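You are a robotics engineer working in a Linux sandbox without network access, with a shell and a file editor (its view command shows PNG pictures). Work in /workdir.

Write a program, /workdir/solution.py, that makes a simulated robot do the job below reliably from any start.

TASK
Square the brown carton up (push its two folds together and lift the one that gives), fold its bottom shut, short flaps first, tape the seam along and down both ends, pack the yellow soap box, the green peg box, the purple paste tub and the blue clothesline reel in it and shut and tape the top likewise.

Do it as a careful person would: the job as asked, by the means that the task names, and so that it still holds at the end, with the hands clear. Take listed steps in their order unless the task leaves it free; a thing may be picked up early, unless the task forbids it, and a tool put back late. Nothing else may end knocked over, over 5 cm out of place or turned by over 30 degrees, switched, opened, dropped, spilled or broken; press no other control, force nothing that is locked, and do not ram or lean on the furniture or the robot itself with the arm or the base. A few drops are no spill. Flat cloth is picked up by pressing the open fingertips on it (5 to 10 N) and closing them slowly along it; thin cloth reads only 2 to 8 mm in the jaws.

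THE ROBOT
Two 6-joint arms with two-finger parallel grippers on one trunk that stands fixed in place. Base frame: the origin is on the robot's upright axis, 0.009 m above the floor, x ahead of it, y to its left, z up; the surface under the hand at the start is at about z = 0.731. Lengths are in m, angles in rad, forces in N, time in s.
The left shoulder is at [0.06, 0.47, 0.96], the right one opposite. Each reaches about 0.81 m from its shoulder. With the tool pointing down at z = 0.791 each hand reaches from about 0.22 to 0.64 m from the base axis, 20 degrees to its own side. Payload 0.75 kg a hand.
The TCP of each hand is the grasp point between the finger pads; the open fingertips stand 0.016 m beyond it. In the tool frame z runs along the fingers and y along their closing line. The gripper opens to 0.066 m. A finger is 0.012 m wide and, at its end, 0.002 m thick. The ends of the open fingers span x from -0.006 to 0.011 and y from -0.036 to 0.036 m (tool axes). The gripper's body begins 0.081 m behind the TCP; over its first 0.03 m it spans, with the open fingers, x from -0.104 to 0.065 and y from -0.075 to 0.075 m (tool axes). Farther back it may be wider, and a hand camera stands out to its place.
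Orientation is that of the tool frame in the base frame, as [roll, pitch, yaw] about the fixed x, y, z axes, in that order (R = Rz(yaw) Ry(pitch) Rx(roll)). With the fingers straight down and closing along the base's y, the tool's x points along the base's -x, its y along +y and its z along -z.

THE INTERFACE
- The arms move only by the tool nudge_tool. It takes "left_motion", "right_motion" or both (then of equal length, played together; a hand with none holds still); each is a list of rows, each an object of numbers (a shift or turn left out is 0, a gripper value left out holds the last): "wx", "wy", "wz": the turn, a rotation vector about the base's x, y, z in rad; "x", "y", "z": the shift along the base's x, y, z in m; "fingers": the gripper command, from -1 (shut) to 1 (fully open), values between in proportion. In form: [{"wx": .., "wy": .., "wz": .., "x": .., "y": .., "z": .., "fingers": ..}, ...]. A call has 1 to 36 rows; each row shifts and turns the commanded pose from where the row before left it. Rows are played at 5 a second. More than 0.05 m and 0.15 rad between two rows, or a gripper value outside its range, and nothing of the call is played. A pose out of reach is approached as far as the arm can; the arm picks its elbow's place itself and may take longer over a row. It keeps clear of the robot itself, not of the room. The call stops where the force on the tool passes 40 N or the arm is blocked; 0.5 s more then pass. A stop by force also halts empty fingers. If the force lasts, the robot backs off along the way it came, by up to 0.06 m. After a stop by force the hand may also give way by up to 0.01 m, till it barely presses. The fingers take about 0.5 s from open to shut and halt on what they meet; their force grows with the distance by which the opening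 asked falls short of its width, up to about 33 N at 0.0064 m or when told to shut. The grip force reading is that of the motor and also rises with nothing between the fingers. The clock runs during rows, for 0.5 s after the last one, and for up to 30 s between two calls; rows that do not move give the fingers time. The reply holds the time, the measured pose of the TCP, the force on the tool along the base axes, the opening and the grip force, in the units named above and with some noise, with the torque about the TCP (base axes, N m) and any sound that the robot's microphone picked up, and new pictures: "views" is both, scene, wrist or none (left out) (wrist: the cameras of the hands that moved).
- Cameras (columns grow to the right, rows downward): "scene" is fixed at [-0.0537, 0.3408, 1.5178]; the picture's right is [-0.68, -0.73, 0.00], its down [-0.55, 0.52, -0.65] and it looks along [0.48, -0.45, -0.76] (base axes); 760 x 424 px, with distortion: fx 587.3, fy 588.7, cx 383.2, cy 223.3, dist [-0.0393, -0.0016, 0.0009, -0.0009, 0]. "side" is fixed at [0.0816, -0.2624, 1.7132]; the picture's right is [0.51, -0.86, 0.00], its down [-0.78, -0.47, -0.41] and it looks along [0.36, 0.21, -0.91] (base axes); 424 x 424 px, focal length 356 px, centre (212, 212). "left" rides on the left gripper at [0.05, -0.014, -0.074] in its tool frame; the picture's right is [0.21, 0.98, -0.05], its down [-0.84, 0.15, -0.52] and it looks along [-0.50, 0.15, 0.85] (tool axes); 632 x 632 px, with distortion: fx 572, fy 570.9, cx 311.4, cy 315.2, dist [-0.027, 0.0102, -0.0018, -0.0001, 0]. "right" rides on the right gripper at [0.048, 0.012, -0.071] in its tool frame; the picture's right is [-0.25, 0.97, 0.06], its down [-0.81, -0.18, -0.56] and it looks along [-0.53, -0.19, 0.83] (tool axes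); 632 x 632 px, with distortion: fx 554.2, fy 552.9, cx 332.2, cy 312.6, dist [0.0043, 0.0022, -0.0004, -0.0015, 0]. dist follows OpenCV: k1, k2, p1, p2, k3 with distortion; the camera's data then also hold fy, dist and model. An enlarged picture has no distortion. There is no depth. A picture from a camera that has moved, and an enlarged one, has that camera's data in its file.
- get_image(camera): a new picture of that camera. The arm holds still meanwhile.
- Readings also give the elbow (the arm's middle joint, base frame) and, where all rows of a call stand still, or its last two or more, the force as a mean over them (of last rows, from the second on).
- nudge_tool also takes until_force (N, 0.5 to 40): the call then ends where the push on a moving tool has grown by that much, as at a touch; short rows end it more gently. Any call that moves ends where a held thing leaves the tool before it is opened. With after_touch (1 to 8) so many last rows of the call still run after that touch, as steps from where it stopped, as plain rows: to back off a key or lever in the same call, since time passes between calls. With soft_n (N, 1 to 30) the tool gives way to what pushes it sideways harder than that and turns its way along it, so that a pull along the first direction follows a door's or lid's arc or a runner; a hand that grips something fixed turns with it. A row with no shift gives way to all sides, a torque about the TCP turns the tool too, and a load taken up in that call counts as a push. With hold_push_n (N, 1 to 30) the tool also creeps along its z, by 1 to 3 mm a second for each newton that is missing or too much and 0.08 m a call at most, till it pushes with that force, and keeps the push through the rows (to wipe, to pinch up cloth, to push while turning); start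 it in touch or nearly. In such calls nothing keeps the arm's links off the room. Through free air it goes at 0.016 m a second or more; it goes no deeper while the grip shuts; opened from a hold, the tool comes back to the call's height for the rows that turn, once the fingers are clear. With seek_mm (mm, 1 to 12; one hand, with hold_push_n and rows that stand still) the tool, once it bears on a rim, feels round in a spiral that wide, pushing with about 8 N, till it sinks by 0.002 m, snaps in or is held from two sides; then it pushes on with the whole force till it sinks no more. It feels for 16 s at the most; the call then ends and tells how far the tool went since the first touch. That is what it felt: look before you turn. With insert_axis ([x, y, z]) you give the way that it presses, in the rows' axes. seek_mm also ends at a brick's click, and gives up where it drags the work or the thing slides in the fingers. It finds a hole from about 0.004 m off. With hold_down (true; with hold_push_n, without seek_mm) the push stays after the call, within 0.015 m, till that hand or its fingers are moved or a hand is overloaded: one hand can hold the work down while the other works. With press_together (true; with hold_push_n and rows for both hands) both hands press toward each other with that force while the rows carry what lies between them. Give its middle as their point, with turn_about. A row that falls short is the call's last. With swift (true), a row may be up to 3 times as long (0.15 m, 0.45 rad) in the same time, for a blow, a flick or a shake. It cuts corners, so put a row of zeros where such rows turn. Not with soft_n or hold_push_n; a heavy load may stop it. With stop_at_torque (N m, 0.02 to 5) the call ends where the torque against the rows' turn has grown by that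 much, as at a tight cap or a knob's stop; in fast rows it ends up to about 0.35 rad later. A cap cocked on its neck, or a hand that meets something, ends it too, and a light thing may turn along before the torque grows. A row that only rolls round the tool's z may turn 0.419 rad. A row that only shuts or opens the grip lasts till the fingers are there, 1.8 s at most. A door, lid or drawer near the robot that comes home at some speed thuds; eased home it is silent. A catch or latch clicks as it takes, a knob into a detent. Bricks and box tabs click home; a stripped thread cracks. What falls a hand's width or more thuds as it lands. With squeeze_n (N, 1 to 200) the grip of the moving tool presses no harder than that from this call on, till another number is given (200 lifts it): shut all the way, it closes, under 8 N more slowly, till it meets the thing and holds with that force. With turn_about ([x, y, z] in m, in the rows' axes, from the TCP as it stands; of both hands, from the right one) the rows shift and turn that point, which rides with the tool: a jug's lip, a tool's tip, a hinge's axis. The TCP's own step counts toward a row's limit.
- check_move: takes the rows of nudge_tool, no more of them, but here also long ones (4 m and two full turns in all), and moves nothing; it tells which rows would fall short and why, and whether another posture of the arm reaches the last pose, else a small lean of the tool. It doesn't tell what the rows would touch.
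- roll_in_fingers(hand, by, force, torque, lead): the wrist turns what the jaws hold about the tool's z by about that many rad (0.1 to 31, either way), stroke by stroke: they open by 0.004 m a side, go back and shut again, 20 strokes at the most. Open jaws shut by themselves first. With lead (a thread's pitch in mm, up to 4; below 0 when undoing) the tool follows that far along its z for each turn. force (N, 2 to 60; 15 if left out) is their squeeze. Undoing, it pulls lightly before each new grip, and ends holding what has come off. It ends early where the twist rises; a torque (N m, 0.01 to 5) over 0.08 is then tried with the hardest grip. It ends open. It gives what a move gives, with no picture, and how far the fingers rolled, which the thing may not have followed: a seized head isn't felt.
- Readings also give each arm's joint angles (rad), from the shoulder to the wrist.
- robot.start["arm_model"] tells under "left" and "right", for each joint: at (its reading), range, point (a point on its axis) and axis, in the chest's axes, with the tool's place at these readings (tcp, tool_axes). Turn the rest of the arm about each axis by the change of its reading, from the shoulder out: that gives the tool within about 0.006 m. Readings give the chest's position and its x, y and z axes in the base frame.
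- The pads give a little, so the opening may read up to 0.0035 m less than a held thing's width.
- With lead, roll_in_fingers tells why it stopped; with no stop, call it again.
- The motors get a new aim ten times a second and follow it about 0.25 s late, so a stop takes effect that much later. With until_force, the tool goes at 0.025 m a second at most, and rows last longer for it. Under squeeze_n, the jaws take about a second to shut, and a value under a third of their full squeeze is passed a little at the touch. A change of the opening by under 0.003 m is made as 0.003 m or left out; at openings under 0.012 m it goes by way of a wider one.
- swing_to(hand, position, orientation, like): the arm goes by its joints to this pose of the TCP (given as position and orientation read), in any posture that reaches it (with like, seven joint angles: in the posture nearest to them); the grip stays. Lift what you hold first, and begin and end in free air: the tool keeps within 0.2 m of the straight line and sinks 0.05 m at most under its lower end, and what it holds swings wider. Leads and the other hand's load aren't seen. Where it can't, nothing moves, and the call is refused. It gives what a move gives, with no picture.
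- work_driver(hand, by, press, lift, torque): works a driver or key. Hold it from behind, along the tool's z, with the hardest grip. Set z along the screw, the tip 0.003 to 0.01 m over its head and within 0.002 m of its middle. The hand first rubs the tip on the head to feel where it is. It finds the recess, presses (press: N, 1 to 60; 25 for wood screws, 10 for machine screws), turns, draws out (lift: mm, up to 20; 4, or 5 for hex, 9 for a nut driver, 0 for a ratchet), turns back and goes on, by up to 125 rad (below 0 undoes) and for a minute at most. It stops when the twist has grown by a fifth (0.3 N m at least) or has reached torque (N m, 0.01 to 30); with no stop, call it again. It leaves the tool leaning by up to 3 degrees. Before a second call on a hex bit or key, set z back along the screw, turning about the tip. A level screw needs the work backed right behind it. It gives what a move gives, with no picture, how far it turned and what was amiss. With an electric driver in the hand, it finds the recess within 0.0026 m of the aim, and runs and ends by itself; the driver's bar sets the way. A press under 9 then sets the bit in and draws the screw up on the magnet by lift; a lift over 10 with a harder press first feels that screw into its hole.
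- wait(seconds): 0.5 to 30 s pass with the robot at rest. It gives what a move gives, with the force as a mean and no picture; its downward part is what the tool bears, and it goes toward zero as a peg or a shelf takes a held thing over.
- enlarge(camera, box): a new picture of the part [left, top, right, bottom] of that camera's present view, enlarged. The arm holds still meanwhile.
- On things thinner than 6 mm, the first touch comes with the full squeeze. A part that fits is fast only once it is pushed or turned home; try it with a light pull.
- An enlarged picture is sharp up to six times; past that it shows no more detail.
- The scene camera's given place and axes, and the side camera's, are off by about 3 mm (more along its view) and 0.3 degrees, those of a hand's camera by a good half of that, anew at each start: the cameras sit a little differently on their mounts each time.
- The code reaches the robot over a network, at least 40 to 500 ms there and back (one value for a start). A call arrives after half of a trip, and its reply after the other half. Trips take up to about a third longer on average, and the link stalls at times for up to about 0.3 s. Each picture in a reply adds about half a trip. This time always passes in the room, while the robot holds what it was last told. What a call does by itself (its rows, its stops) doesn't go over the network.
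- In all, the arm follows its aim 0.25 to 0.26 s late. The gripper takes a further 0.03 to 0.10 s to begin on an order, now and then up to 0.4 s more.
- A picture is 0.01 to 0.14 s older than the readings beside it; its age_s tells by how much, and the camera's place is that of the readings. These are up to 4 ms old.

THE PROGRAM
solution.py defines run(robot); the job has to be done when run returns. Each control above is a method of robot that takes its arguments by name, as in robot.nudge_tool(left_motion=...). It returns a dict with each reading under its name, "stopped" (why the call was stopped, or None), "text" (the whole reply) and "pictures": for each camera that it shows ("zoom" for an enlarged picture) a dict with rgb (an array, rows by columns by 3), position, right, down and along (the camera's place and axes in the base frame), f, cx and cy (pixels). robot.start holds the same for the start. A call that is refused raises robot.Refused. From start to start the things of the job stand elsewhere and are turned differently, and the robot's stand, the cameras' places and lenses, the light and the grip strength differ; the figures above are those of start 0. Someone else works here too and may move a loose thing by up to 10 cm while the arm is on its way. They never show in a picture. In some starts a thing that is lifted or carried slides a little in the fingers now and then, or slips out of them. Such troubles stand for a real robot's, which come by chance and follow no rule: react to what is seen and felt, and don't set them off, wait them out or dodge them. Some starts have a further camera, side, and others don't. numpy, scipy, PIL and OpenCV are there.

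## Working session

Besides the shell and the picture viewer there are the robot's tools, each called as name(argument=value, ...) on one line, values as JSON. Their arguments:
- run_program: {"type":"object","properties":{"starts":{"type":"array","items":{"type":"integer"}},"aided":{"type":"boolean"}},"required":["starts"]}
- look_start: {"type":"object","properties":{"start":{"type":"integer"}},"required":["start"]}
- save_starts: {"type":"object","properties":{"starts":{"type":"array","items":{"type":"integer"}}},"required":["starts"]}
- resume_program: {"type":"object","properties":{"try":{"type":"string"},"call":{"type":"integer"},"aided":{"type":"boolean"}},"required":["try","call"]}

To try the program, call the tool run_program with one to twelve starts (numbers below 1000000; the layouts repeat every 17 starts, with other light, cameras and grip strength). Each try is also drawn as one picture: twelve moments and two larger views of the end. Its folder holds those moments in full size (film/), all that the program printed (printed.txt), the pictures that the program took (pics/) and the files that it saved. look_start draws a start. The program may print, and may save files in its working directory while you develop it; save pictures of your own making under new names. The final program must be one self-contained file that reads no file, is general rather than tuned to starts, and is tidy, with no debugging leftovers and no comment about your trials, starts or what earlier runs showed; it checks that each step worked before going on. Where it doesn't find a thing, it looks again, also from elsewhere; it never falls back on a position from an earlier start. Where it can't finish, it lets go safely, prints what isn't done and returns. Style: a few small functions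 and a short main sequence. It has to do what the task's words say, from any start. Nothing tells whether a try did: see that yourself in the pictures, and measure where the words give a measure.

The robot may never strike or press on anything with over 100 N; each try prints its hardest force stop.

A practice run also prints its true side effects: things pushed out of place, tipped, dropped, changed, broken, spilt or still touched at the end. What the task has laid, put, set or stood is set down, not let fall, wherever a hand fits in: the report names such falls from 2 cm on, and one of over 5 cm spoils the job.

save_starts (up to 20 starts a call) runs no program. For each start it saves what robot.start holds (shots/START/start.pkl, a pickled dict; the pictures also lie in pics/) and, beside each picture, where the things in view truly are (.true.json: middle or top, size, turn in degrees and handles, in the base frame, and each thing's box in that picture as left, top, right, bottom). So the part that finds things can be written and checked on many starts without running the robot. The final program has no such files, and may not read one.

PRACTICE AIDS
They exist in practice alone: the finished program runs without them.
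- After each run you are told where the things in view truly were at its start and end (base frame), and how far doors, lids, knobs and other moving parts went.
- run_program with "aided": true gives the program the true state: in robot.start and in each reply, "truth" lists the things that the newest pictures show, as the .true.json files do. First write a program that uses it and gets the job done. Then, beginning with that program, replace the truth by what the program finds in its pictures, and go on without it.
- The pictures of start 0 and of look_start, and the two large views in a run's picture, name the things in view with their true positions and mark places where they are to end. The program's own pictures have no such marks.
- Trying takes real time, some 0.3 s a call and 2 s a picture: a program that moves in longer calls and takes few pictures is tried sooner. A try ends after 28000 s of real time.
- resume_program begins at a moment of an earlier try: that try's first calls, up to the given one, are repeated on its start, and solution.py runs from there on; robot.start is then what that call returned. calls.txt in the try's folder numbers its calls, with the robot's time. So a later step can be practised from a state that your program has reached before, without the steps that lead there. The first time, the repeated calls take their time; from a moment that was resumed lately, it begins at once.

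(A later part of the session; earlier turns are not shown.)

```bash
cd /workdir; cat dev/core.py
```

```text
import contextlib
import itertools

import cv2
import numpy as np
from scipy import ndimage, optimize
from scipy.spatial.transform import Rotation

# ---------------------------------------------------------------- geometry

X, Y, Z = np.eye(3)
HANDS = ('left', 'right')


class Failed(Exception):
    """A step could not be done or did not work."""


def vec(*values):
    return np.array(values, float)


def unit(v):
    return np.asarray(v, float) / np.linalg.norm(v, axis=-1, keepdims=True)


def rot(axis, degrees):
    return Rotation.from_rotvec(unit(axis) * np.radians(degrees)).as_matrix()


def rotvec(R):
    return Rotation.from_matrix(R).as_rotvec()


def pose(p=(0, 0, 0), R=np.eye(3)):
    """4 x 4 transforms from positions and rotations."""
    T = np.zeros(np.broadcast_shapes(np.shape(p)[:-1], np.shape(R)[:-2]) + (4, 4))
    T[..., :3, :3], T[..., :3, 3], T[..., 3, 3] = R, p, 1
    return T


def place(T, points):
    return np.asarray(points, float) @ T[:3, :3].T + T[:3, 3]


def aim(azimuth, down, roll=0):
    """Tool axes with the fingers toward `azimuth` and `down` degrees below level; at roll 0 its x is underneath."""
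    return rot(Z, azimuth) @ rot(Y, 90 + down) @ rot(Z, roll)


def tip_at(p, R):
    """The tool pose that has the fingertips at p."""
    return pose(np.asarray(p, float) - .016 * R[:, 2], R)


def blend(A, B, s):
    """Poses at the fractions s of the straight way from A to B."""
    s = np.asarray(s, float)[:, None]
    turn = Rotation.from_rotvec(s * rotvec(B[:3, :3] @ A[:3, :3].T)).as_matrix()
    return pose(A[:3, 3] + s * (B[:3, 3] - A[:3, 3]), turn @ A[:3, :3])


def block(T, low, high):
    """An obstacle: the box between two corners, given in the frame T."""
    return T @ pose((vec(*low) + high) / 2), (vec(*high) - low) / 2


def block_distance(points, blocks):
    """Signed distance from each point to the nearest block."""
    best = np.full(points.shape[:-1], 1.)
    for T, half in blocks:
        d = np.abs((points - T[:3, 3]) @ T[:3, :3]) - half
        best = np.minimum(best, np.linalg.norm(np.maximum(d, 0), axis=-1) + np.minimum(d.max(-1), 0))
    return best


# ---------------------------------------------------------------- arms

UPPER, FORE, HAND, CRANK = .3058, .3, .1998, .1966
LIMITS = np.array([[-3., -1.78, .12, -3., -1.79, -3.], [3., 1.19, 3.05, 3., 2.15, 3.]])
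FRICTION = vec(.005, .0085, .0085, .0016, .0025, .004)
SOFTNESS = vec(.0125, .006, .006, .0125, .0125, .035)
PALM = np.array([[x, y, -.098, .021] for x in (-.012, .012) for y in (-.056, -.02, .02, .056)]
                + [[x, y, -.09, .012] for x in (-.018, .018) for y in (-.068, .068)]
                + [[-.092, 0, -.112, .033], [-.05, 0, -.125, .025], [0, 0, -.135, .038], [0, 0, -.17, .036]])
FINGER = np.array([[0, .002, .011, .005], [0, .005, -.002, .009], [0, .007, -.02, .014],
                   [-.015, .009, -.043, .016], [.015, .009, -.043, .016], [0, .008, -.068, .02]])


def turn_about(axis, angles):
    return Rotation.from_rotvec(np.reshape(angles, (-1, 1)) * axis).as_matrix().reshape(np.shape(angles) + (3, 3))


class Arm:
    """Kinematics, droop and outline of one arm, and where it was last sent."""

    def __init__(self, name):
        self.name = name
        self.side = 1 if name == 'left' else -1
        self.shoulder = vec(.06, .47 * self.side, .96)
        self.signs = vec(-self.side, 1, 1, -self.side, 1, -self.side)
        self.q = self.sent = self.sure = None
        self.offset, self.lead = np.zeros(6), np.zeros(6)
        self.opening, self.push, self.push_at = .066, np.zeros(3), .016 * Z
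        self.load, self.mass, self.mass_at = np.zeros((0, 4)), 0., np.zeros(3)

    def links(self, q):
        """Tool pose, elbow and wrist at the joint angles q."""
        base = turn_about(Z, q[..., 0])
        elbow = self.shoulder + UPPER * (base @ turn_about(Y, q[..., 1] + CRANK))[..., 2]
        fore = base @ turn_about(Y, q[..., 1] + q[..., 2])
        wrist = elbow + FORE * fore[..., 2]
        R = fore @ turn_about(Z, q[..., 3]) @ turn_about(Y, q[..., 4]) @ turn_about(Z, q[..., 5])
        return pose(wrist + HAND * R[..., 2], R), elbow, wrist

    def tool(self, q=None):
        return self.links(self.q if q is None else q)[0]

    def postures(self, T):
        """Both wrist postures for each tool pose; NaN where it is out of reach."""
        d = T[..., :3, 3] - HAND * T[..., :3, 2] - self.shoulder
        r = np.linalg.norm(d, axis=-1)
        near = np.clip(r, .1, UPPER + FORE - .004)
        waist, slope = np.arctan2(d[..., 1], d[..., 0]), np.arccos(d[..., 2] / r)
        upper = slope - np.arccos((UPPER ** 2 + near ** 2 - FORE ** 2) / (2 * UPPER * near)) - CRANK
        fore = slope + np.arccos((FORE ** 2 + near ** 2 - UPPER ** 2) / (2 * FORE * near))
        M = np.swapaxes(turn_about(Z, waist) @ turn_about(Y, fore), -1, -2) @ T[..., :3, :3]
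        bend = np.where(r == near, np.arccos(np.clip(M[..., 2, 2], -1, 1)), np.nan)
        return np.stack([np.stack([waist, upper, fore - upper, np.arctan2(s * M[..., 1, 2], s * M[..., 0, 2]), s * bend,
                                   np.arctan2(s * M[..., 2, 1], -s * M[..., 2, 0])], -1) for s in (1, -1)], -2)

    def trace(self, poses, q):
        """The joint path that follows the poses without a jump from q on, or None."""
        options = self.postures(poses)
        if np.isnan(options).any():
            return None
        path = []
        for pair in options:
            steps = (pair - q + np.pi) % (2 * np.pi) - np.pi
            q = q + steps[np.argmin(np.abs(steps).sum(1))]
            path.append(q)
        path = np.array(path)
        return path if (path > LIMITS[0]).all() and (path < LIMITS[1]).all() else None

    def droop(self, q):
        """How far the soft joints yield to the weight of the arm and its load, and to its push."""
        T, elbow, wrist = self.links(q + 1e-5 * np.eye(7, 6))
        own = .027 * elbow[:, 2] + .033 * wrist[:, 2] + .007 * T[:, 2, 2]
        work = 9.81 * self.mass * T[:, 2] @ np.r_[self.mass_at, 1] + T[:, :3] @ np.r_[self.push_at, 1] @ self.push
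        return ((own[6] - own[:6]) + SOFTNESS * (work[6] - work[:6])) / 1e-5

    def give(self):
        """The matrix of how far the point of push yields to a newton."""
        points = self.tool(self.q + 1e-5 * np.eye(7, 6))[:, :3] @ np.r_[self.push_at, 1]
        J = (points[:6] - points[6]).T / 1e-5
        return J * SOFTNESS @ J.T

    def balls(self, q, opening=None):
        """Centres and radii of balls that cover the fingers, the hand, its load and the arm."""
        half = (self.opening if opening is None else opening) / 2
        fingers = [(FINGER + [0, half, 0, 0]) * [1, s, 1, 1] for s in (1, -1)]
        local = np.vstack(fingers + [PALM, [[.052, -.013 * self.side, -.078, .016]], self.load])
        T, elbow, wrist = self.links(np.atleast_2d(q))
        centres = np.einsum('nij,kj->nki', T[:, :3, :3], local[:, :3]) + T[:, None, :3, 3]
        s = np.linspace(0, 1, 7)[:, None]
        limbs = [wrist[:, None] * (1 - s) + elbow[:, None] * s, elbow[:, None] * (1 - s[1:4]) + self.shoulder * s[1:4]]
        return np.concatenate([centres] + limbs, 1), np.r_[local[:, 3], np.full(10, .04)]


def gap(balls, blocks, other=None):
    """Least clearance, at each point of a path, from the blocks and from the other arm's balls."""
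    centres, radii = balls
    least = (block_distance(centres, blocks) - radii).min(1)
    if other is not None:
        apart = np.linalg.norm(centres[:, :, None] - other[0][:, None], axis=-1) - radii[:, None] - other[1]
        least = np.minimum(least, apart.min((1, 2)) - .01)
    return least


def fine(strokes):
    """Cuts the hands' equally long lists of poses into short steps; also gives the indices of the corners."""
    out = {hand: [poses[0][None]] for hand, poses in strokes.items()}
    corners = [0]
    for i in range(1, len(next(iter(strokes.values())))):
        size = max(max(np.linalg.norm(s[i][:3, 3] - s[i - 1][:3, 3]) / .012,
                       np.linalg.norm(rotvec(s[i][:3, :3] @ s[i - 1][:3, :3].T)) / .06) for s in strokes.values())
        n = int(size) + 1
        for hand, s in strokes.items():
            out[hand].append(blend(s[i - 1], s[i], np.arange(1, n + 1) / n))
        corners.append(corners[-1] + n)
    return {hand: np.concatenate(parts) for hand, parts in out.items()}, corners


class Motion:
    """Plans and plays the motions of both arms."""

    def __init__(self, robot):
        self.robot = robot
        self.reply = robot.start
        self.arms = {hand: Arm(hand) for hand in HANDS}
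        self.random = np.random.default_rng(0)
        for hand in HANDS:
            self.resync(hand)

    def call(self, name, **arguments):
        reply = getattr(self.robot, name)(**arguments)
        if 'left_position' in reply:
            self.reply = reply
        return reply

    def reading(self, hand):
        return pose(self.reply[hand + '_position'], Rotation.from_euler('xyz', self.reply[hand + '_orientation']).as_matrix())

    def joints(self, hand):
        """The true joint angles: the readings corrected by the motors' offsets."""
        arm = self.arms[hand]
        return np.delete(self.reply[hand + '_joint angles'], 2) * arm.signs + arm.offset

    def measured(self, hand):
        return self.arms[hand].tool(self.joints(hand))

    def force(self, hand):
        return vec(*self.reply[hand + '_ft_force'])

    def width(self, hand):
        return self.reply[hand + '_grip_width']

    def tool(self, hand):
        return self.arms[hand].tool()

    def other(self, hand):
        arm = self.arms[HANDS[hand == 'left']]
        return arm.balls(arm.q)

    def resync(self, hand):
        """After a stop the arm's command is what holds it where it was measured."""
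        arm = self.arms[hand]
        arm.q, arm.lead, arm.push = self.joints(hand), np.zeros(6), np.zeros(3)
        arm.sent, arm.sure = arm.tool(arm.q - arm.offset - arm.droop(arm.q)), False

    def anchor(self, hand):
        """Sets the command of an arm in free air outright, as a stop leaves it unsure by some millimetres."""
        arm = self.arms[hand]
        if not arm.sure:
            with contextlib.suppress(self.robot.Refused):
                reply = self.call('swing_to', hand=hand, position=arm.sent[:3, 3].tolist(),
                                  orientation=Rotation.from_matrix(arm.sent[:3, :3]).as_euler('xyz').tolist(),
                                  like=np.insert(arm.q * arm.signs, 2, 0).tolist())
                arm.sure = not reply['stopped']

    def play(self, paths, corners=None, speed=.2, grip=None, push=None, **options):
        """Plays equally long joint paths, leading them by the joints' droop and friction. False if it was stopped."""
        cost = 1e-6
        for hand, path in paths.items():
            T = self.arms[hand].tool(path)
            turn = np.linalg.norm(rotvec(T[1:, :3, :3] @ np.swapaxes(T[:-1, :3, :3], 1, 2)), axis=1)
            shift = np.linalg.norm(np.diff(T[:, :3, 3], axis=0), axis=1)
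            cost = np.maximum(cost, np.max([shift / min(speed / 5, .034), turn / min(speed * 1.2, .1),
                                            np.abs(np.diff(path, axis=0)).max(1) / .12], 0))
        pushes = {hand: (self.arms[hand].push, (push or {}).get(hand, self.arms[hand].push)) for hand in paths}
        cost = np.maximum(cost, max(np.linalg.norm(b - a) for a, b in pushes.values()) / 2.5 / len(cost))
        clock = np.r_[0, np.cumsum(cost)]
        marks = clock[[0, -1] if corners is None else corners]
        ticks = np.concatenate([np.linspace(a, b, int(b - a) + 2)[1:] for a, b in zip(marks, marks[1:])])
        for part in np.array_split(ticks, (len(ticks) + 35) // 36):
            rows = {hand + '_motion': [] for hand in paths}
            for (hand, path), tick in itertools.product(paths.items(), part):
                self.arms[hand].push = np.average(pushes[hand], 0, (clock[-1] - tick, tick))
                q = np.array([np.interp(tick, clock, joint) for joint in path.T])
                rows[hand + '_motion'].append(self.row(hand, q, (grip or {}).get(hand)))
            reply = self.call('nudge_tool', **rows, **options)
            if reply['stopped'] or 'out of reach' in reply['text']:
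                for hand in paths:
                    self.resync(hand)
                return False
        return True

    def row(self, hand, q, opening):
        """The row of nudge_tool that takes the arm on to q."""
        arm = self.arms[hand]
        arm.lead = np.clip(arm.lead + .7 * (q - arm.q), -FRICTION, FRICTION)
        T = arm.tool(q - arm.offset - arm.droop(q) + arm.lead)
        values = np.r_[T[:3, 3] - arm.sent[:3, 3], rotvec(T[:3, :3] @ arm.sent[:3, :3].T)]
        row = dict(zip(('x', 'y', 'z', 'wx', 'wy', 'wz'), map(float, values)))
        arm.q, arm.sent = q, T
        if opening is not None:
            arm.opening, row['fingers'] = opening, float(np.clip(opening / .033 - 1, -1, 1))
        return row

    def move(self, strokes, speed=.12, **options):
        """Straight moves through the given poses, both hands in step. False if it was stopped."""
        count = max(map(len, strokes.values()))
        poses, corners = fine({hand: [self.tool(hand), *s] + [s[-1]] * (count - len(s)) for hand, s in strokes.items()})
        paths = {hand: self.arms[hand].trace(poses[hand], self.arms[hand].q) for hand in poses}
        if any(path is None for path in paths.values()):
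            raise Failed('a pose is out of reach')
        return self.play(paths, corners, speed, **options)

    def press(self, push, **options):
        """Changes the forces with which the hands push where they stand."""
        return self.move({hand: [self.tool(hand)] for hand in push}, push=push, **options)

    def lag(self, hand):
        """From where the point of push is to where it should be."""
        at = self.arms[hand].push_at
        return place(self.tool(hand), at) - place(self.measured(hand), at)

    def follow(self, strokes, limit=8., speed=.06, **options):
        """Moves pose by pose, each time adding the push, up to a limit, that makes up for the lag."""
        for i in range(max(map(len, strokes.values()))):
            push = {}
            for hand in strokes:
                arm = self.arms[hand]
                force = arm.push + np.linalg.solve(arm.give() + .0012 * np.eye(3), self.lag(hand))
                push[hand] = force * limit / max(limit, np.linalg.norm(force))
            if not self.move({hand: [s[min(i, len(s) - 1)]] for hand, s in strokes.items()}, speed, push=push, **options):
                return False
        return True

    def grip(self, openings, **options):
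        rows = {hand + '_motion': [self.row(hand, self.arms[hand].q, w) for _ in range(3)] for hand, w in openings.items()}
        if self.call('nudge_tool', **rows, **options)['stopped']:
            for hand in openings:
                self.arms[hand].sure = False

    def choose(self, hand, candidates, blocks, opening=None, other=None, enough=.025):
        """Of (cost, stroke) pairs, the stroke that the arm follows best; gives its cost, poses and joint path."""
        arm, best = self.arms[hand], (np.inf, None, None)
        for cost, stroke in sorted(candidates, key=lambda c: c[0]):
            if cost >= best[0]:
                break
            poses = fine({hand: stroke})[0][hand]
            for q in arm.postures(poses[0]):
                path = arm.trace(poses, q)
                if path is None:
                    continue
                total = (cost + 20 * max(0, .15 - np.min([path - LIMITS[0], LIMITS[1] - path]))
                         + 4 * max(0, np.abs(np.diff(path, axis=0)).max(initial=0) - .2) + .05 * np.abs(q - arm.q).max()
                         + 20 * max(0, .3 - np.abs(path[:, 4]).min())
                         + 100 * max(0, np.linalg.norm(arm.links(path)[2] - arm.shoulder, axis=1).max() - .58))
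                if total < best[0]:
                    total += 200 * max(0, enough - gap(arm.balls(path, opening), blocks, other).min())
                if total < best[0]:
                    best = total, stroke, path
        return best

    def route(self, hand, goal, blocks):
        """A joint path to the posture `goal` that keeps clear of the blocks and of the other arm."""
        arm, other = self.arms[hand], self.other(hand)
        ends = np.array([arm.q, goal])
        spare = gap(arm.balls(ends), blocks, other)

        def line(a, b):
            return np.linspace(a, b, int(np.max(np.abs(b - a) / vec(.03, .03, .04, .08, .08, .1))) + 2)

        def free(a, b):
            path = line(a, b)
            away = np.abs((path[:, None] - ends) * vec(1, 1, 1, .4, .4, .4)).max(2)
            needed = np.minimum(.03, (spare - .003 + .06 * away).min(1))
            return all((gap(arm.balls(path[k::4]), blocks, other) > needed[k::4]).all() for k in (0, 2, 1, 3) if k < len(path))

        trees = [[(arm.q,)], [(goal,)]]
        chain = (arm.q, goal) if free(arm.q, goal) else None
        for attempt in range(1500):
            if chain:
                return np.concatenate([line(a, b) for a, b in zip(chain, chain[1:])])
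            grown, far = trees[attempt % 2], trees[1 - attempt % 2]
            q = ends[0] + np.repeat(self.random.random(2), 3) * (ends[1] - ends[0]) - vec(0, .3, .1, 0, 0, 0)
            q = np.clip(q + self.random.normal(size=6) * vec(.2, .2, .2, .3, .4, .3) * min(2.5, .5 + attempt / 80), *LIMITS)
            branch = min(grown, key=lambda b: np.linalg.norm(b[-1] - q) + .3 * len(b))
            q = next((p for p in (q, (q + 2 * branch[-1]) / 3) if free(branch[-1], p)), None)
            if q is not None:
                grown.append(branch + (q,))
                twig = min(far, key=lambda b: np.linalg.norm(b[-1] - q))
                if free(q, twig[-1]):
                    chain = (grown[-1] + twig[::-1])[::-1 if attempt % 2 else 1]
        raise Failed(f'the {hand} arm finds no free way')

    def travel(self, hand, goal, blocks, speed=.2):
        """Takes the arm through free air to the posture `goal`."""
        for _ in range(3):
            self.anchor(hand)
            arrived = self.play({hand: self.route(hand, goal, blocks)}, speed=speed)
            if arrived and np.abs(self.joints(hand) - goal).max() < .8:
                return self.anchor(hand)
            self.arms[hand].q = self.joints(hand)
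        raise Failed(f'the {hand} arm does not get to its place')
```

```bash
cd /workdir; cat dev/dbg.py; cat dev/steps.py; cat solution.py
```

```text
import pickle, os, json, time
from core import *
np.set_printoptions(precision=4,suppress=True,linewidth=220)
from lib import proj, rays, onz, imsave, load
class Dev(Motion):
    """Motion with logging, truth and resume state"""
    def __init__(s,robot,state=None):
        s.dry=type(robot).__name__=='Fake'; s.n=0; s.T={}; s.mem={}; s.verbose=True
        Motion.__init__(s,robot)
        if state:
            import glob
            run,n=state; f=glob.glob(f'/workdir/runs/{run}*/st/{n}.pkl')[0]
            d=pickle.load(open(f,'rb')); s.n=d['n']; s.T=d['T']; s.mem=d['mem']
            for h in HANDS: s.arms[h].__dict__.update(d['arms'][h]); s.arms[h].sure=False
        else:
            for k in('scene','side'):
                c=robot.start['pictures'].get(k)
                if c: s.mem[k]={a:v for a,v in c.items() if a!='rgb'}; s.mem[k]['shape']=c['rgb'].shape[:2]
        s.upd(robot.start)
    def upd(s,r):
        for t in r.get('truth') or []: s.T[t.get('name','carton leaflet')]=dict(t,n=s.n)
    def save(s):
        os.makedirs('st',exist_ok=True)
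        pickle.dump(dict(n=s.n,T=s.T,mem=s.mem,arms={h:a.__dict__ for h,a in s.arms.items()},reply={k:v for k,v in s.reply.items() if k!='pictures'}),open(f'st/{s.n}.pkl','wb'))
    def call(s,name,**k):
        r=Motion.call(s,name,**k); s.n+=1; s.upd(r); s.save()
        known=('stops so far','t:','left_','right_','chest','left joints allow','right joints allow')
        ex=[l for l in r['text'].split('\n') if l and not l.startswith(known)] if name not in('get_image','enlarge') else []
        if ex or r.get('stopped'): print(f'   [{s.n}] TXT',r.get('stopped'),[e[:200] for e in ex])
        return r
    def show(s,tag='',hands=HANDS):
        for h in hands:
            M=s.measured(h); T=s.tool(h)
            print(f'[{s.n}] t={s.reply["t"]:.0f} {tag} {h[0]} p',M[:3,3].round(3),'e',np.round((M[:3,3]-T[:3,3])*1e3),'r',np.round(np.degrees(rotvec(M[:3,:3]@T[:3,:3].T)),1),'F',s.force(h),'w',s.width(h))
    def pic(s,cam): return s.call('get_image',camera=cam)['pictures'][cam]
    def zoomat(s,cam,p,w=220):
        c=s.mem[cam]; H,W=c['shape']; h=w*H/W; u=proj(c,p)[0]; x=np.clip(u[0]-w/2,0,W-w); y=np.clip(u[1]-h/2,0,H-h)
        return s.call('enlarge',camera=cam,box=[int(v) for v in (x,y,x+w,y+h)])['pictures']['zoom']
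    def carton(s,cam=None):
        if cam: s.pic(cam)
        o=[]
        for k,t in s.T.items():
            if t['n']!=s.n: continue
            if 'now' in t: o.append(f"{k[13:].replace(' flap','').replace(' bottom','B').replace(' top','T').replace(' wall','W')}={t['now']:.0f}")
            elif k in('brown carton',): o.append(f" c:{t.get('centre',t.get('top'))} y{t['yaw']} t{t.get('tilt')}")
        print('    ',s.n,' '.join(sorted(o)))
    def sync(s):
        for h,a in s.arms.items():
            T=a.tool(a.q-a.offset-a.droop(a.q))
            s.call('swing_to',hand=h,position=list(map(float,T[:3,3])),orientation=list(map(float,Rotation.from_matrix(T[:3,:3]).as_euler('xyz'))),like=list(map(float,np.insert(a.q*a.signs,2,0))))
            a.sent=T
    def room(s):
        """obstacles from truth"""
        zt=s.mem.setdefault('zt',s.T['brown carton']['foot_top_z'][0])
        B=[block(np.eye(4),(0,-1.2,zt-.2),(1.5,1.2,zt)),block(np.eye(4),(-.3,-.62,.5),(.178,.62,.835))]
        for k in('yellow soap box','green peg box','purple paste tub','blue clothesline reel','goods board'):
            if k in s.T: t=s.T[k]; B.append((pose(t['centre'],rot(Z,t['yaw'])),vec(*t['size'])/2))
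        if 'carton leaflet' not in s.T:
            c=s.T['brown carton']; s.T['carton leaflet']=dict(centre=vec(*c['centre'])+rot(Z,c['yaw']+90)@vec(.3,-.12,0),yaw=c['yaw'],size=[.42,.193,.265],n=-1)
        t=s.T['carton leaflet']; L=pose((*t['centre'][:2],zt),rot(Z,(t['yaw']+180)%180-90))
        B.append(block(L@pose((-t['size'][1]/2,0,0),rot(Y,np.degrees(np.arctan2(.14,.265)))),(0,-.21,0),(.02,.21,.3)))
        return B
    def goto(s,h,cands,extra=(),opening=None,enough=.0,other=None):
        """cands: pose | stroke | list of (cost,stroke)"""
        if isinstance(cands,np.ndarray): cands=[cands]
        if isinstance(cands[0],np.ndarray): cands=[(0,cands)]
        c,st,path=s.choose(h,cands,s.room(),opening,other,enough)
        if path is None:
            for c,st in cands[:2]: print(s.arms[h].postures(np.array(st))[:,0].round(2))
            raise Failed('unreachable '+h)
        if s.dry: print('   goto',h,'cand',[i for i,x in enumerate(cands) if x[1] is st],'cost',round(c,2),path[0].round(2),path[-1].round(2),'gap',gap(s.arms[h].balls(path,opening),s.room(),other).min().round(3))
        if opening is not None and opening!=s.arms[h].opening: s.grip({h:opening})
        s.travel(h,path[0],s.room()+list(extra)); return st
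    def offsets(s,left,right):
        for h,o in (('left',left),('right',right)): s.arms[h].offset=np.radians(o); s.arms[h].q=s.joints(h)
    def resync(s,h):
        Motion.resync(s,h)
        if s.n: s.save()
    def tips(s,C):
        I=np.linalg.inv(C); return ' '.join(f"{h[0]}{(place(I@s.measured(h),(0,0,.016))*1e3).round()} P{(I[:3,:3]@s.arms[h].push).round()+0}" for h in HANDS).replace('. ',' ').replace('.]',']')
    def box(s,cam='side',tag='',quiet=False):
        """true box frame (x to top flaps, y to left wall, z to back wall; origin centre), wall angle"""
        if cam: s.pic(cam)
        nm=max(t['n'] for k,t in s.T.items() if k.startswith('brown'))
        T={k[13:]:t for k,t in s.T.items() if k.startswith('brown') and t['n']==nm}
        a=next((180-T[k]['now'] if k[0]=='b' else T[k]['now'] for k in('back wall','left wall','right wall') if k in T),s.mem.get('a',90))
        d=.17*vec(0,-np.cos(np.radians(a)),np.sin(np.radians(a))); mid=dict(front=-d/2,back=d/2,left=.12*Y,right=-.12*Y); A=[];B=[]
        for w,c in mid.items():
            for e,sg in(('top',1),('bottom',-1)):
                k=f'{w} {e} flap'
                if k in T: A.append(c+X*sg*(.0505 if w in('front','back') else .0465)); B.append(T[k]['pivot'])
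        if '' in T: A.append(-d/2-.002*Z); B.append(T['']['centre'])
        A=np.array(A);B=np.array(B); R=Rotation.align_vectors(B-B.mean(0),A-A.mean(0))[0].as_matrix(); M=pose(B.mean(0)-R@A.mean(0),R)
        yaw=np.degrees(np.arctan(-R[0,1]/R[1,1])); s.mem['a']=a; fl=lambda e:' '.join(f"{w[0]}{T[f'{w} {e} flap']['now']:.0f}" for w in mid if f'{w} {e} flap' in T)
        if not quiet: print('  ',s.n,tag,'a',round(a,1),(M[:3,3]*1e3).round().astype(int),f'yaw{yaw:.0f} tilt{np.degrees(np.arccos(abs(R[2,0]))):.0f}',*([] if all(abs(t['now'])<2 for k,t in T.items() if 'flap' in k) else ['B:',fl('bottom'),'T:',fl('top')]),'|',s.tips(pose(M[:3,3]+.0505*Z,rot(Z,yaw))))
        return M,a
    def stand(s,tag='',cam='side',guess=None):
        """frame of standing box: origin on table, y along length (to the left), z up"""
        if s.dry:
            if guess is not None: s.guess=guess
            if hasattr(s,'guess'): return s.guess
        B,a=s.box(cam,tag); y=B[:3,1]*np.sign(B[1,1]); return pose((B[0,3],B[1,3],s.mem['C'][2,3]),rot(Z,np.degrees(np.arctan2(-y[0],y[1]))))
    def rim(s,tag='',guess=None,cam='side'):
        """frame at the centre of the upper opening (long hinge level)"""
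        if s.dry:
            if guess is not None: s.guess=guess
            if hasattr(s,'guess'): return s.guess
        B,a=s.box(cam,tag); y=B[:3,1]*np.sign(B[1,1]); return pose(B[:3,3]+.0505*Z,rot(Z,np.degrees(np.arctan2(-y[0],y[1]))))
    def move(s,strokes,*a,**k):
        try: return Motion.move(s,strokes,*a,**k)
        except Failed:
            for h,st in strokes.items(): print('DRY',h,s.arms[h].q.round(2)); print(s.arms[h].postures(np.array(st))[:,int(s.arms[h].q[4]<0)].round(2))
            raise
from dbg import *
I=np.interp; O=np.zeros(3); P=itertools.product
def outline(K,up=.088): return [block(K,(-.089,-.124,-.19),(.089,.124,up))]
def short_flap(K,s,a):
    """frame of the short flap at end s: z along the flap, y outward"""
    return K@pose(R=rot(Z,90-90*s))@pose((0,.12,-.004),rot(X,a))
def long_flap(K,s,a): return K@pose(R=rot(Z,-90*s))@pose((0,.085,0),rot(X,a))
def fold_short(m,K):
    st={}
    for h in HANDS:
        s=m.arms[h].side
        def stroke(turn,roll,steep):
            out=[]
            for a,off in [(0,.035),(0,.003)]+[(a,.003) for a in (0,8,16,24,32,40,50,60,70,80,90,98)]+[(75,.003),(50,.005),(40,.03)]:
                R=K[:3,:3]@aim(-90*s+turn,min(steep,28+.7*a),roll)
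                out.append(tip_at(place(short_flap(K,s,a),(0,off,.064))+R[:,1]*np.sign(R[2,1])*.02,R))
            return out
        st[h]=m.goto(h,[(abs(t)/20+(50-p)/10,stroke(t,r,p)) for t,r,p in P((0,-15,15,-30,30),(90,-90),(50,40,30))],outline(K),.04)
    m.move({h:st[h][1:2] for h in HANDS},.05); m.follow({h:st[h][2:8] for h in HANDS}); m.box(tag=40); m.follow({h:st[h][8:-3] for h in HANDS}); m.box(tag=98)
    m.call('wait',seconds=20)
    m.move({h:st[h][-3:-1] for h in HANDS},.05,push=dict(left=O,right=O)); m.move({h:st[h][-1:] for h in HANDS},.05)
    m.move({h:[pose(K[:3,:3]@vec(0,.08*m.arms[h].side,.04))@m.tool(h)] for h in HANDS})
def crease(m,K,s):
    def stroke(lean,tilt):
        R=rot(Y,-lean)@rot(X,s*tilt)@aim(90,90,90)
        return [K@tip_at((.024,s*(.122+y),z-.004),R) for y,z in [(0,.1),(-.008,.05),(-.013,.03),(-.019,.012),(-.019,-.002),(-.02,-.014),(-.02,-.023),(-.019,-.03),(-.016,-.033),(-.013,-.036),(-.013,-.038),(-.013,-.038),(-.022,-.025),(-.022,.1)]]
    st=m.goto('right',[(abs(t-5)/5,stroke(25,t)) for t in (5,15,-5)],outline(K),.066)
    m.move(dict(right=st[1:2])); m.follow(dict(right=st[2:6]))
    m.grip(dict(right=.044)); m.follow(dict(right=st[6:9])); m.grip(dict(right=.026)); m.follow(dict(right=st[9:-2])); m.box(tag='deep')
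    for i in (0,1): m.call('wait',seconds=30)
    m.grip(dict(right=.066)); m.move(dict(right=st[-2:-1]),push=dict(right=O)); m.move(dict(right=st[-1:]))
def fold_long(m,K):
    st={}
    for h in HANDS:
        s=m.arms[h].side
        def pinch(down,roll):
            T=pose(R=rot(Z,90))@tip_at((0,.097,.07),aim(-90,down,roll)); out=pose(-.05*Z)
            return [long_flap(K,s,0)@T@out]+[long_flap(K,s,a)@T for a in (0,10,20,30,40,50,60,70,78,80,50)]+[long_flap(K,s,50)@T@out]
        st[h]=m.goto(h,[(abs(d-10)/10,pinch(d,r)) for d,r in P((0,10,20),(0,180))],outline(K),.04)
    m.follow({h:st[h][1:2]*2 for h in HANDS},3); m.grip(dict(left=0,right=0)); m.box(tag='pinch')
    m.press({h:m.arms[h].push-2*Z for h in HANDS})
    m.follow({h:st[h][2:6] for h in HANDS},4); m.box(tag=40); m.follow({h:st[h][6:-2] for h in HANDS},4); m.box(tag=80)
    for i in (0,1): m.call('wait',seconds=30)
    m.move({h:st[h][-2:-1] for h in HANDS},.06,push=dict(left=O,right=O)); m.grip(dict(left=.03,right=.03)); m.move({h:st[h][-1:] for h in HANDS})
def hold_seam(m,K):
    def hold(turn,down):
        R=K[:3,:3]@aim(-90+turn,down,0)
        return [tip_at(place(K,(0,.085,z)),R) for z in (.1,.07,.065,.045,.03,.015,.006)]
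    H=m.goto('left',[(abs(t)/10+abs(d-40)/10,hold(t,d)) for t,d in P((0,-15,15,-30),(25,33,40,50))],outline(K,.07),.066)
    m.follow(dict(left=H[1:]),10); m.press(dict(left=-10*Z)); m.box(tag='held')
ROLLER=vec(.2345,-.0335,-.001)
GUN_BALLS=np.array([[x,0,0,.018] for x in (-.05,-.02,.01)]+[[.125+.03*np.cos(a),.025+.03*np.sin(a),0,.034] for a in np.arange(6)*np.pi/3]+[[.19,-.015,0,.03],[.228,-.025,0,.03]])
def gun_frame(m,cam='side'):
    if cam: m.pic(cam)
    t=m.T['red tape gun']; return pose(t['handles'][0],rot(Z,t['yaw']))
def gun_block(G): return [block(G,(-.06,-.015,-.03),(.07,.015,.015)),block(G,(.07,-.047,-.03),(.25,.082,.03))]
def carry_gun(m,held):
    a=m.arms['right']; m.mem['held']=held; Hi=np.linalg.inv(held)
    a.mass,a.mass_at,a.push_at=.4,place(Hi,(.12,.015,0)),place(Hi,ROLLER); a.load=np.c_[place(Hi,GUN_BALLS[:,:3]),GUN_BALLS[:,3]]
def take_gun(m,K):
    G=m.mem['gun']=gun_frame(m); R=rot(Y,-18)@aim(0,90)
    st=m.goto('right',[G@pose(p,R) for p in [(.04,0,.09),(.04,0,-.006),(.066,0,-.006),(.055,0,.15)]],outline(K,.005)+gun_block(G),.045)
    m.follow(dict(right=st[1:2]*2),4); m.grip(dict(right=.031)); m.move(dict(right=st[2:3]),.025); m.grip(dict(right=0))
    G2=gun_frame(m); H=np.linalg.inv(G2)@m.measured('right'); print('rel',H[:3,3],m.width('right'))
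    carry_gun(m,pose((.055,0,-.008),rot(Y,-24)@aim(0,90)))
    m.move(dict(right=st[3:]),.08,push=dict(right=O))
def gun_at(m,K,y,z,e,lean=0,x=0):
    R=rot(Y,-lean)@rot(X,e)@np.array([-Y,Z,-X]).T
    return K@pose((x,y,z),R)@pose(-ROLLER)@m.mem['held']
def roller(m,K):
    t=m.T['red tape gun']; Ki=np.linalg.inv(K); G=Ki@m.measured('right')@np.linalg.inv(m.mem['held'])
    print('      roller',(place(G,ROLLER)*1e3).round(),'handle err',((place(Ki,t['handles'][0])-G[:3,3])*1e3).round(),'centre in gun',(place(np.linalg.inv(G)@Ki,t['centre'])*1e3).round(),t['n']==m.n,'w',m.width('right'),'F',(Ki[:3,:3]@m.force('right')).round())
def set_up(m,x,y,yaw):
    zt=m.mem['C'][2,3]; G=pose((-.0505,0,.087))@pose((-.068,0,0),aim(25,0,-90))
    Bt=lambda yaw,th,up: pose((x,y,zt+.1355+up),rot(Z,yaw)@rot(Y,th))
    m.move(dict(right=[Bt(yaw*d,87,.022)@G for d in (.5,1)]),.1); B2=Bt(yaw,86,.004); m.move(dict(right=[B2@G]),.05)
    for i in range(3):
        B,a=m.box(quiet=True); B2=B2@pose((90.5-a)*.003*Y); m.move(dict(right=[B2@G]),.03)
    B2=pose(B2[:3,3]-.004*Z,Bt(yaw,90,0)[:3,:3]); m.move(dict(right=[B2@G]),.03)
    m.grip(dict(right=.05)); m.move(dict(right=[pose(.045*Z)@B2@pose((-.1185,0,.087),rot(Y,-25)@aim(25,0,-90))]),.1)
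def close_up(m,K):
    fold_short(m,K); m.move(dict(left=[pose((-.03,.12,0))@m.tool('left')]))
    for s in (-1,1): crease(m,m.rim('rest'),s)
    fold_long(m,m.rim('rest'))
def true_gun(m):
    """gun frame in the tool from truth (handle + centre)"""
    t=m.T['red tape gun']; T=m.measured('right'); Gi=m.mem['held']@np.linalg.inv(T)
    h,c=place(Gi,t['handles'][0]),place(Gi,t['centre']); d=c-h-vec(.0936,.0165,0)
    D=pose(h,Rotation.from_rotvec((0,-d[2]/.0936,d[1]/.0936)).as_matrix())
    return np.linalg.inv(D)@m.mem['held']
def roller(m,K):
    H=true_gun(m); G=np.linalg.inv(K)@m.measured('right')@np.linalg.inv(H)
    print('      roller',(place(G,ROLLER)*1e3).round(),'e',round(np.degrees(np.arctan2(-G[2,0],-G[1,0]))),'alpha',round(np.degrees(np.arctan2(H[0,2],-H[2,2]))),'twist',round(np.degrees(H[0,1]),1),'w',m.width('right'),'F',(K[:3,:3].T@m.force('right')).round())
def swept(m,h,poses):
    a=m.arms[h]; path=a.trace(fine({h:[a.tool()]+poses})[0][h],a.q)[::3]; c,r=a.balls(path)
    return c.reshape(1,-1,3),np.tile(r,len(c))-.01
import sys; sys.path.insert(0,'/workdir/dev')
from steps import *
def run(robot):
    m=Dev(robot,('050',199))
    K=m.rim('free',guess=pose((.395,-.133,.9295),rot(Z,18)))
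    def see(tag,*cams):
        m.box(quiet=True); print(m.n,tag,end=''); roller(m,K)
        for c in cams: m.zoomat(c,place(K,(0,.03,-.02)),170 if c=='side' else 300)
    g=lambda *a: gun_at(m,K,*a); N=lambda y,z: dict(right=K[:3,:3]@vec(0,y,z))
    def until(steps):
        for s in steps:
            m.move(dict(right=[g(*s)]),.05,push=N(0,0))
            if 'snap' in m.reply['text']: return see(('SNAP',s))
        see('no snap')
    m.move(dict(left=[pose((.03,.2,.1))@m.tool('left')]))
    until([(-.015,z,70) for z in np.arange(.03,.2,.015)]); see('up','scene')
    m.move(dict(right=[g(0,.04,70)])); m.follow(dict(right=[g(0,.025,70),g(0,.0145,70)]),3); m.press(N(0,-6)); see('down'); m.move(dict(right=[g(.05,.0145,70)]),.04); see('laid','scene')
    until([(.05,.04,70)]+[(.05,.04,e) for e in range(76,120,6)]); see('tilted','scene')
    m.move(dict(right=[g(.11,.04,80)])); m.follow(dict(right=[g(.11,.025,80),g(.11,.0145,80)]),3); m.press(N(0,-6)); see('down'); m.move(dict(right=[g(.065,.0145,80)]),.04); see('reverse')
    until([(.065,.05,80),(.065,.08,80)]); see('end','scene','side')
```

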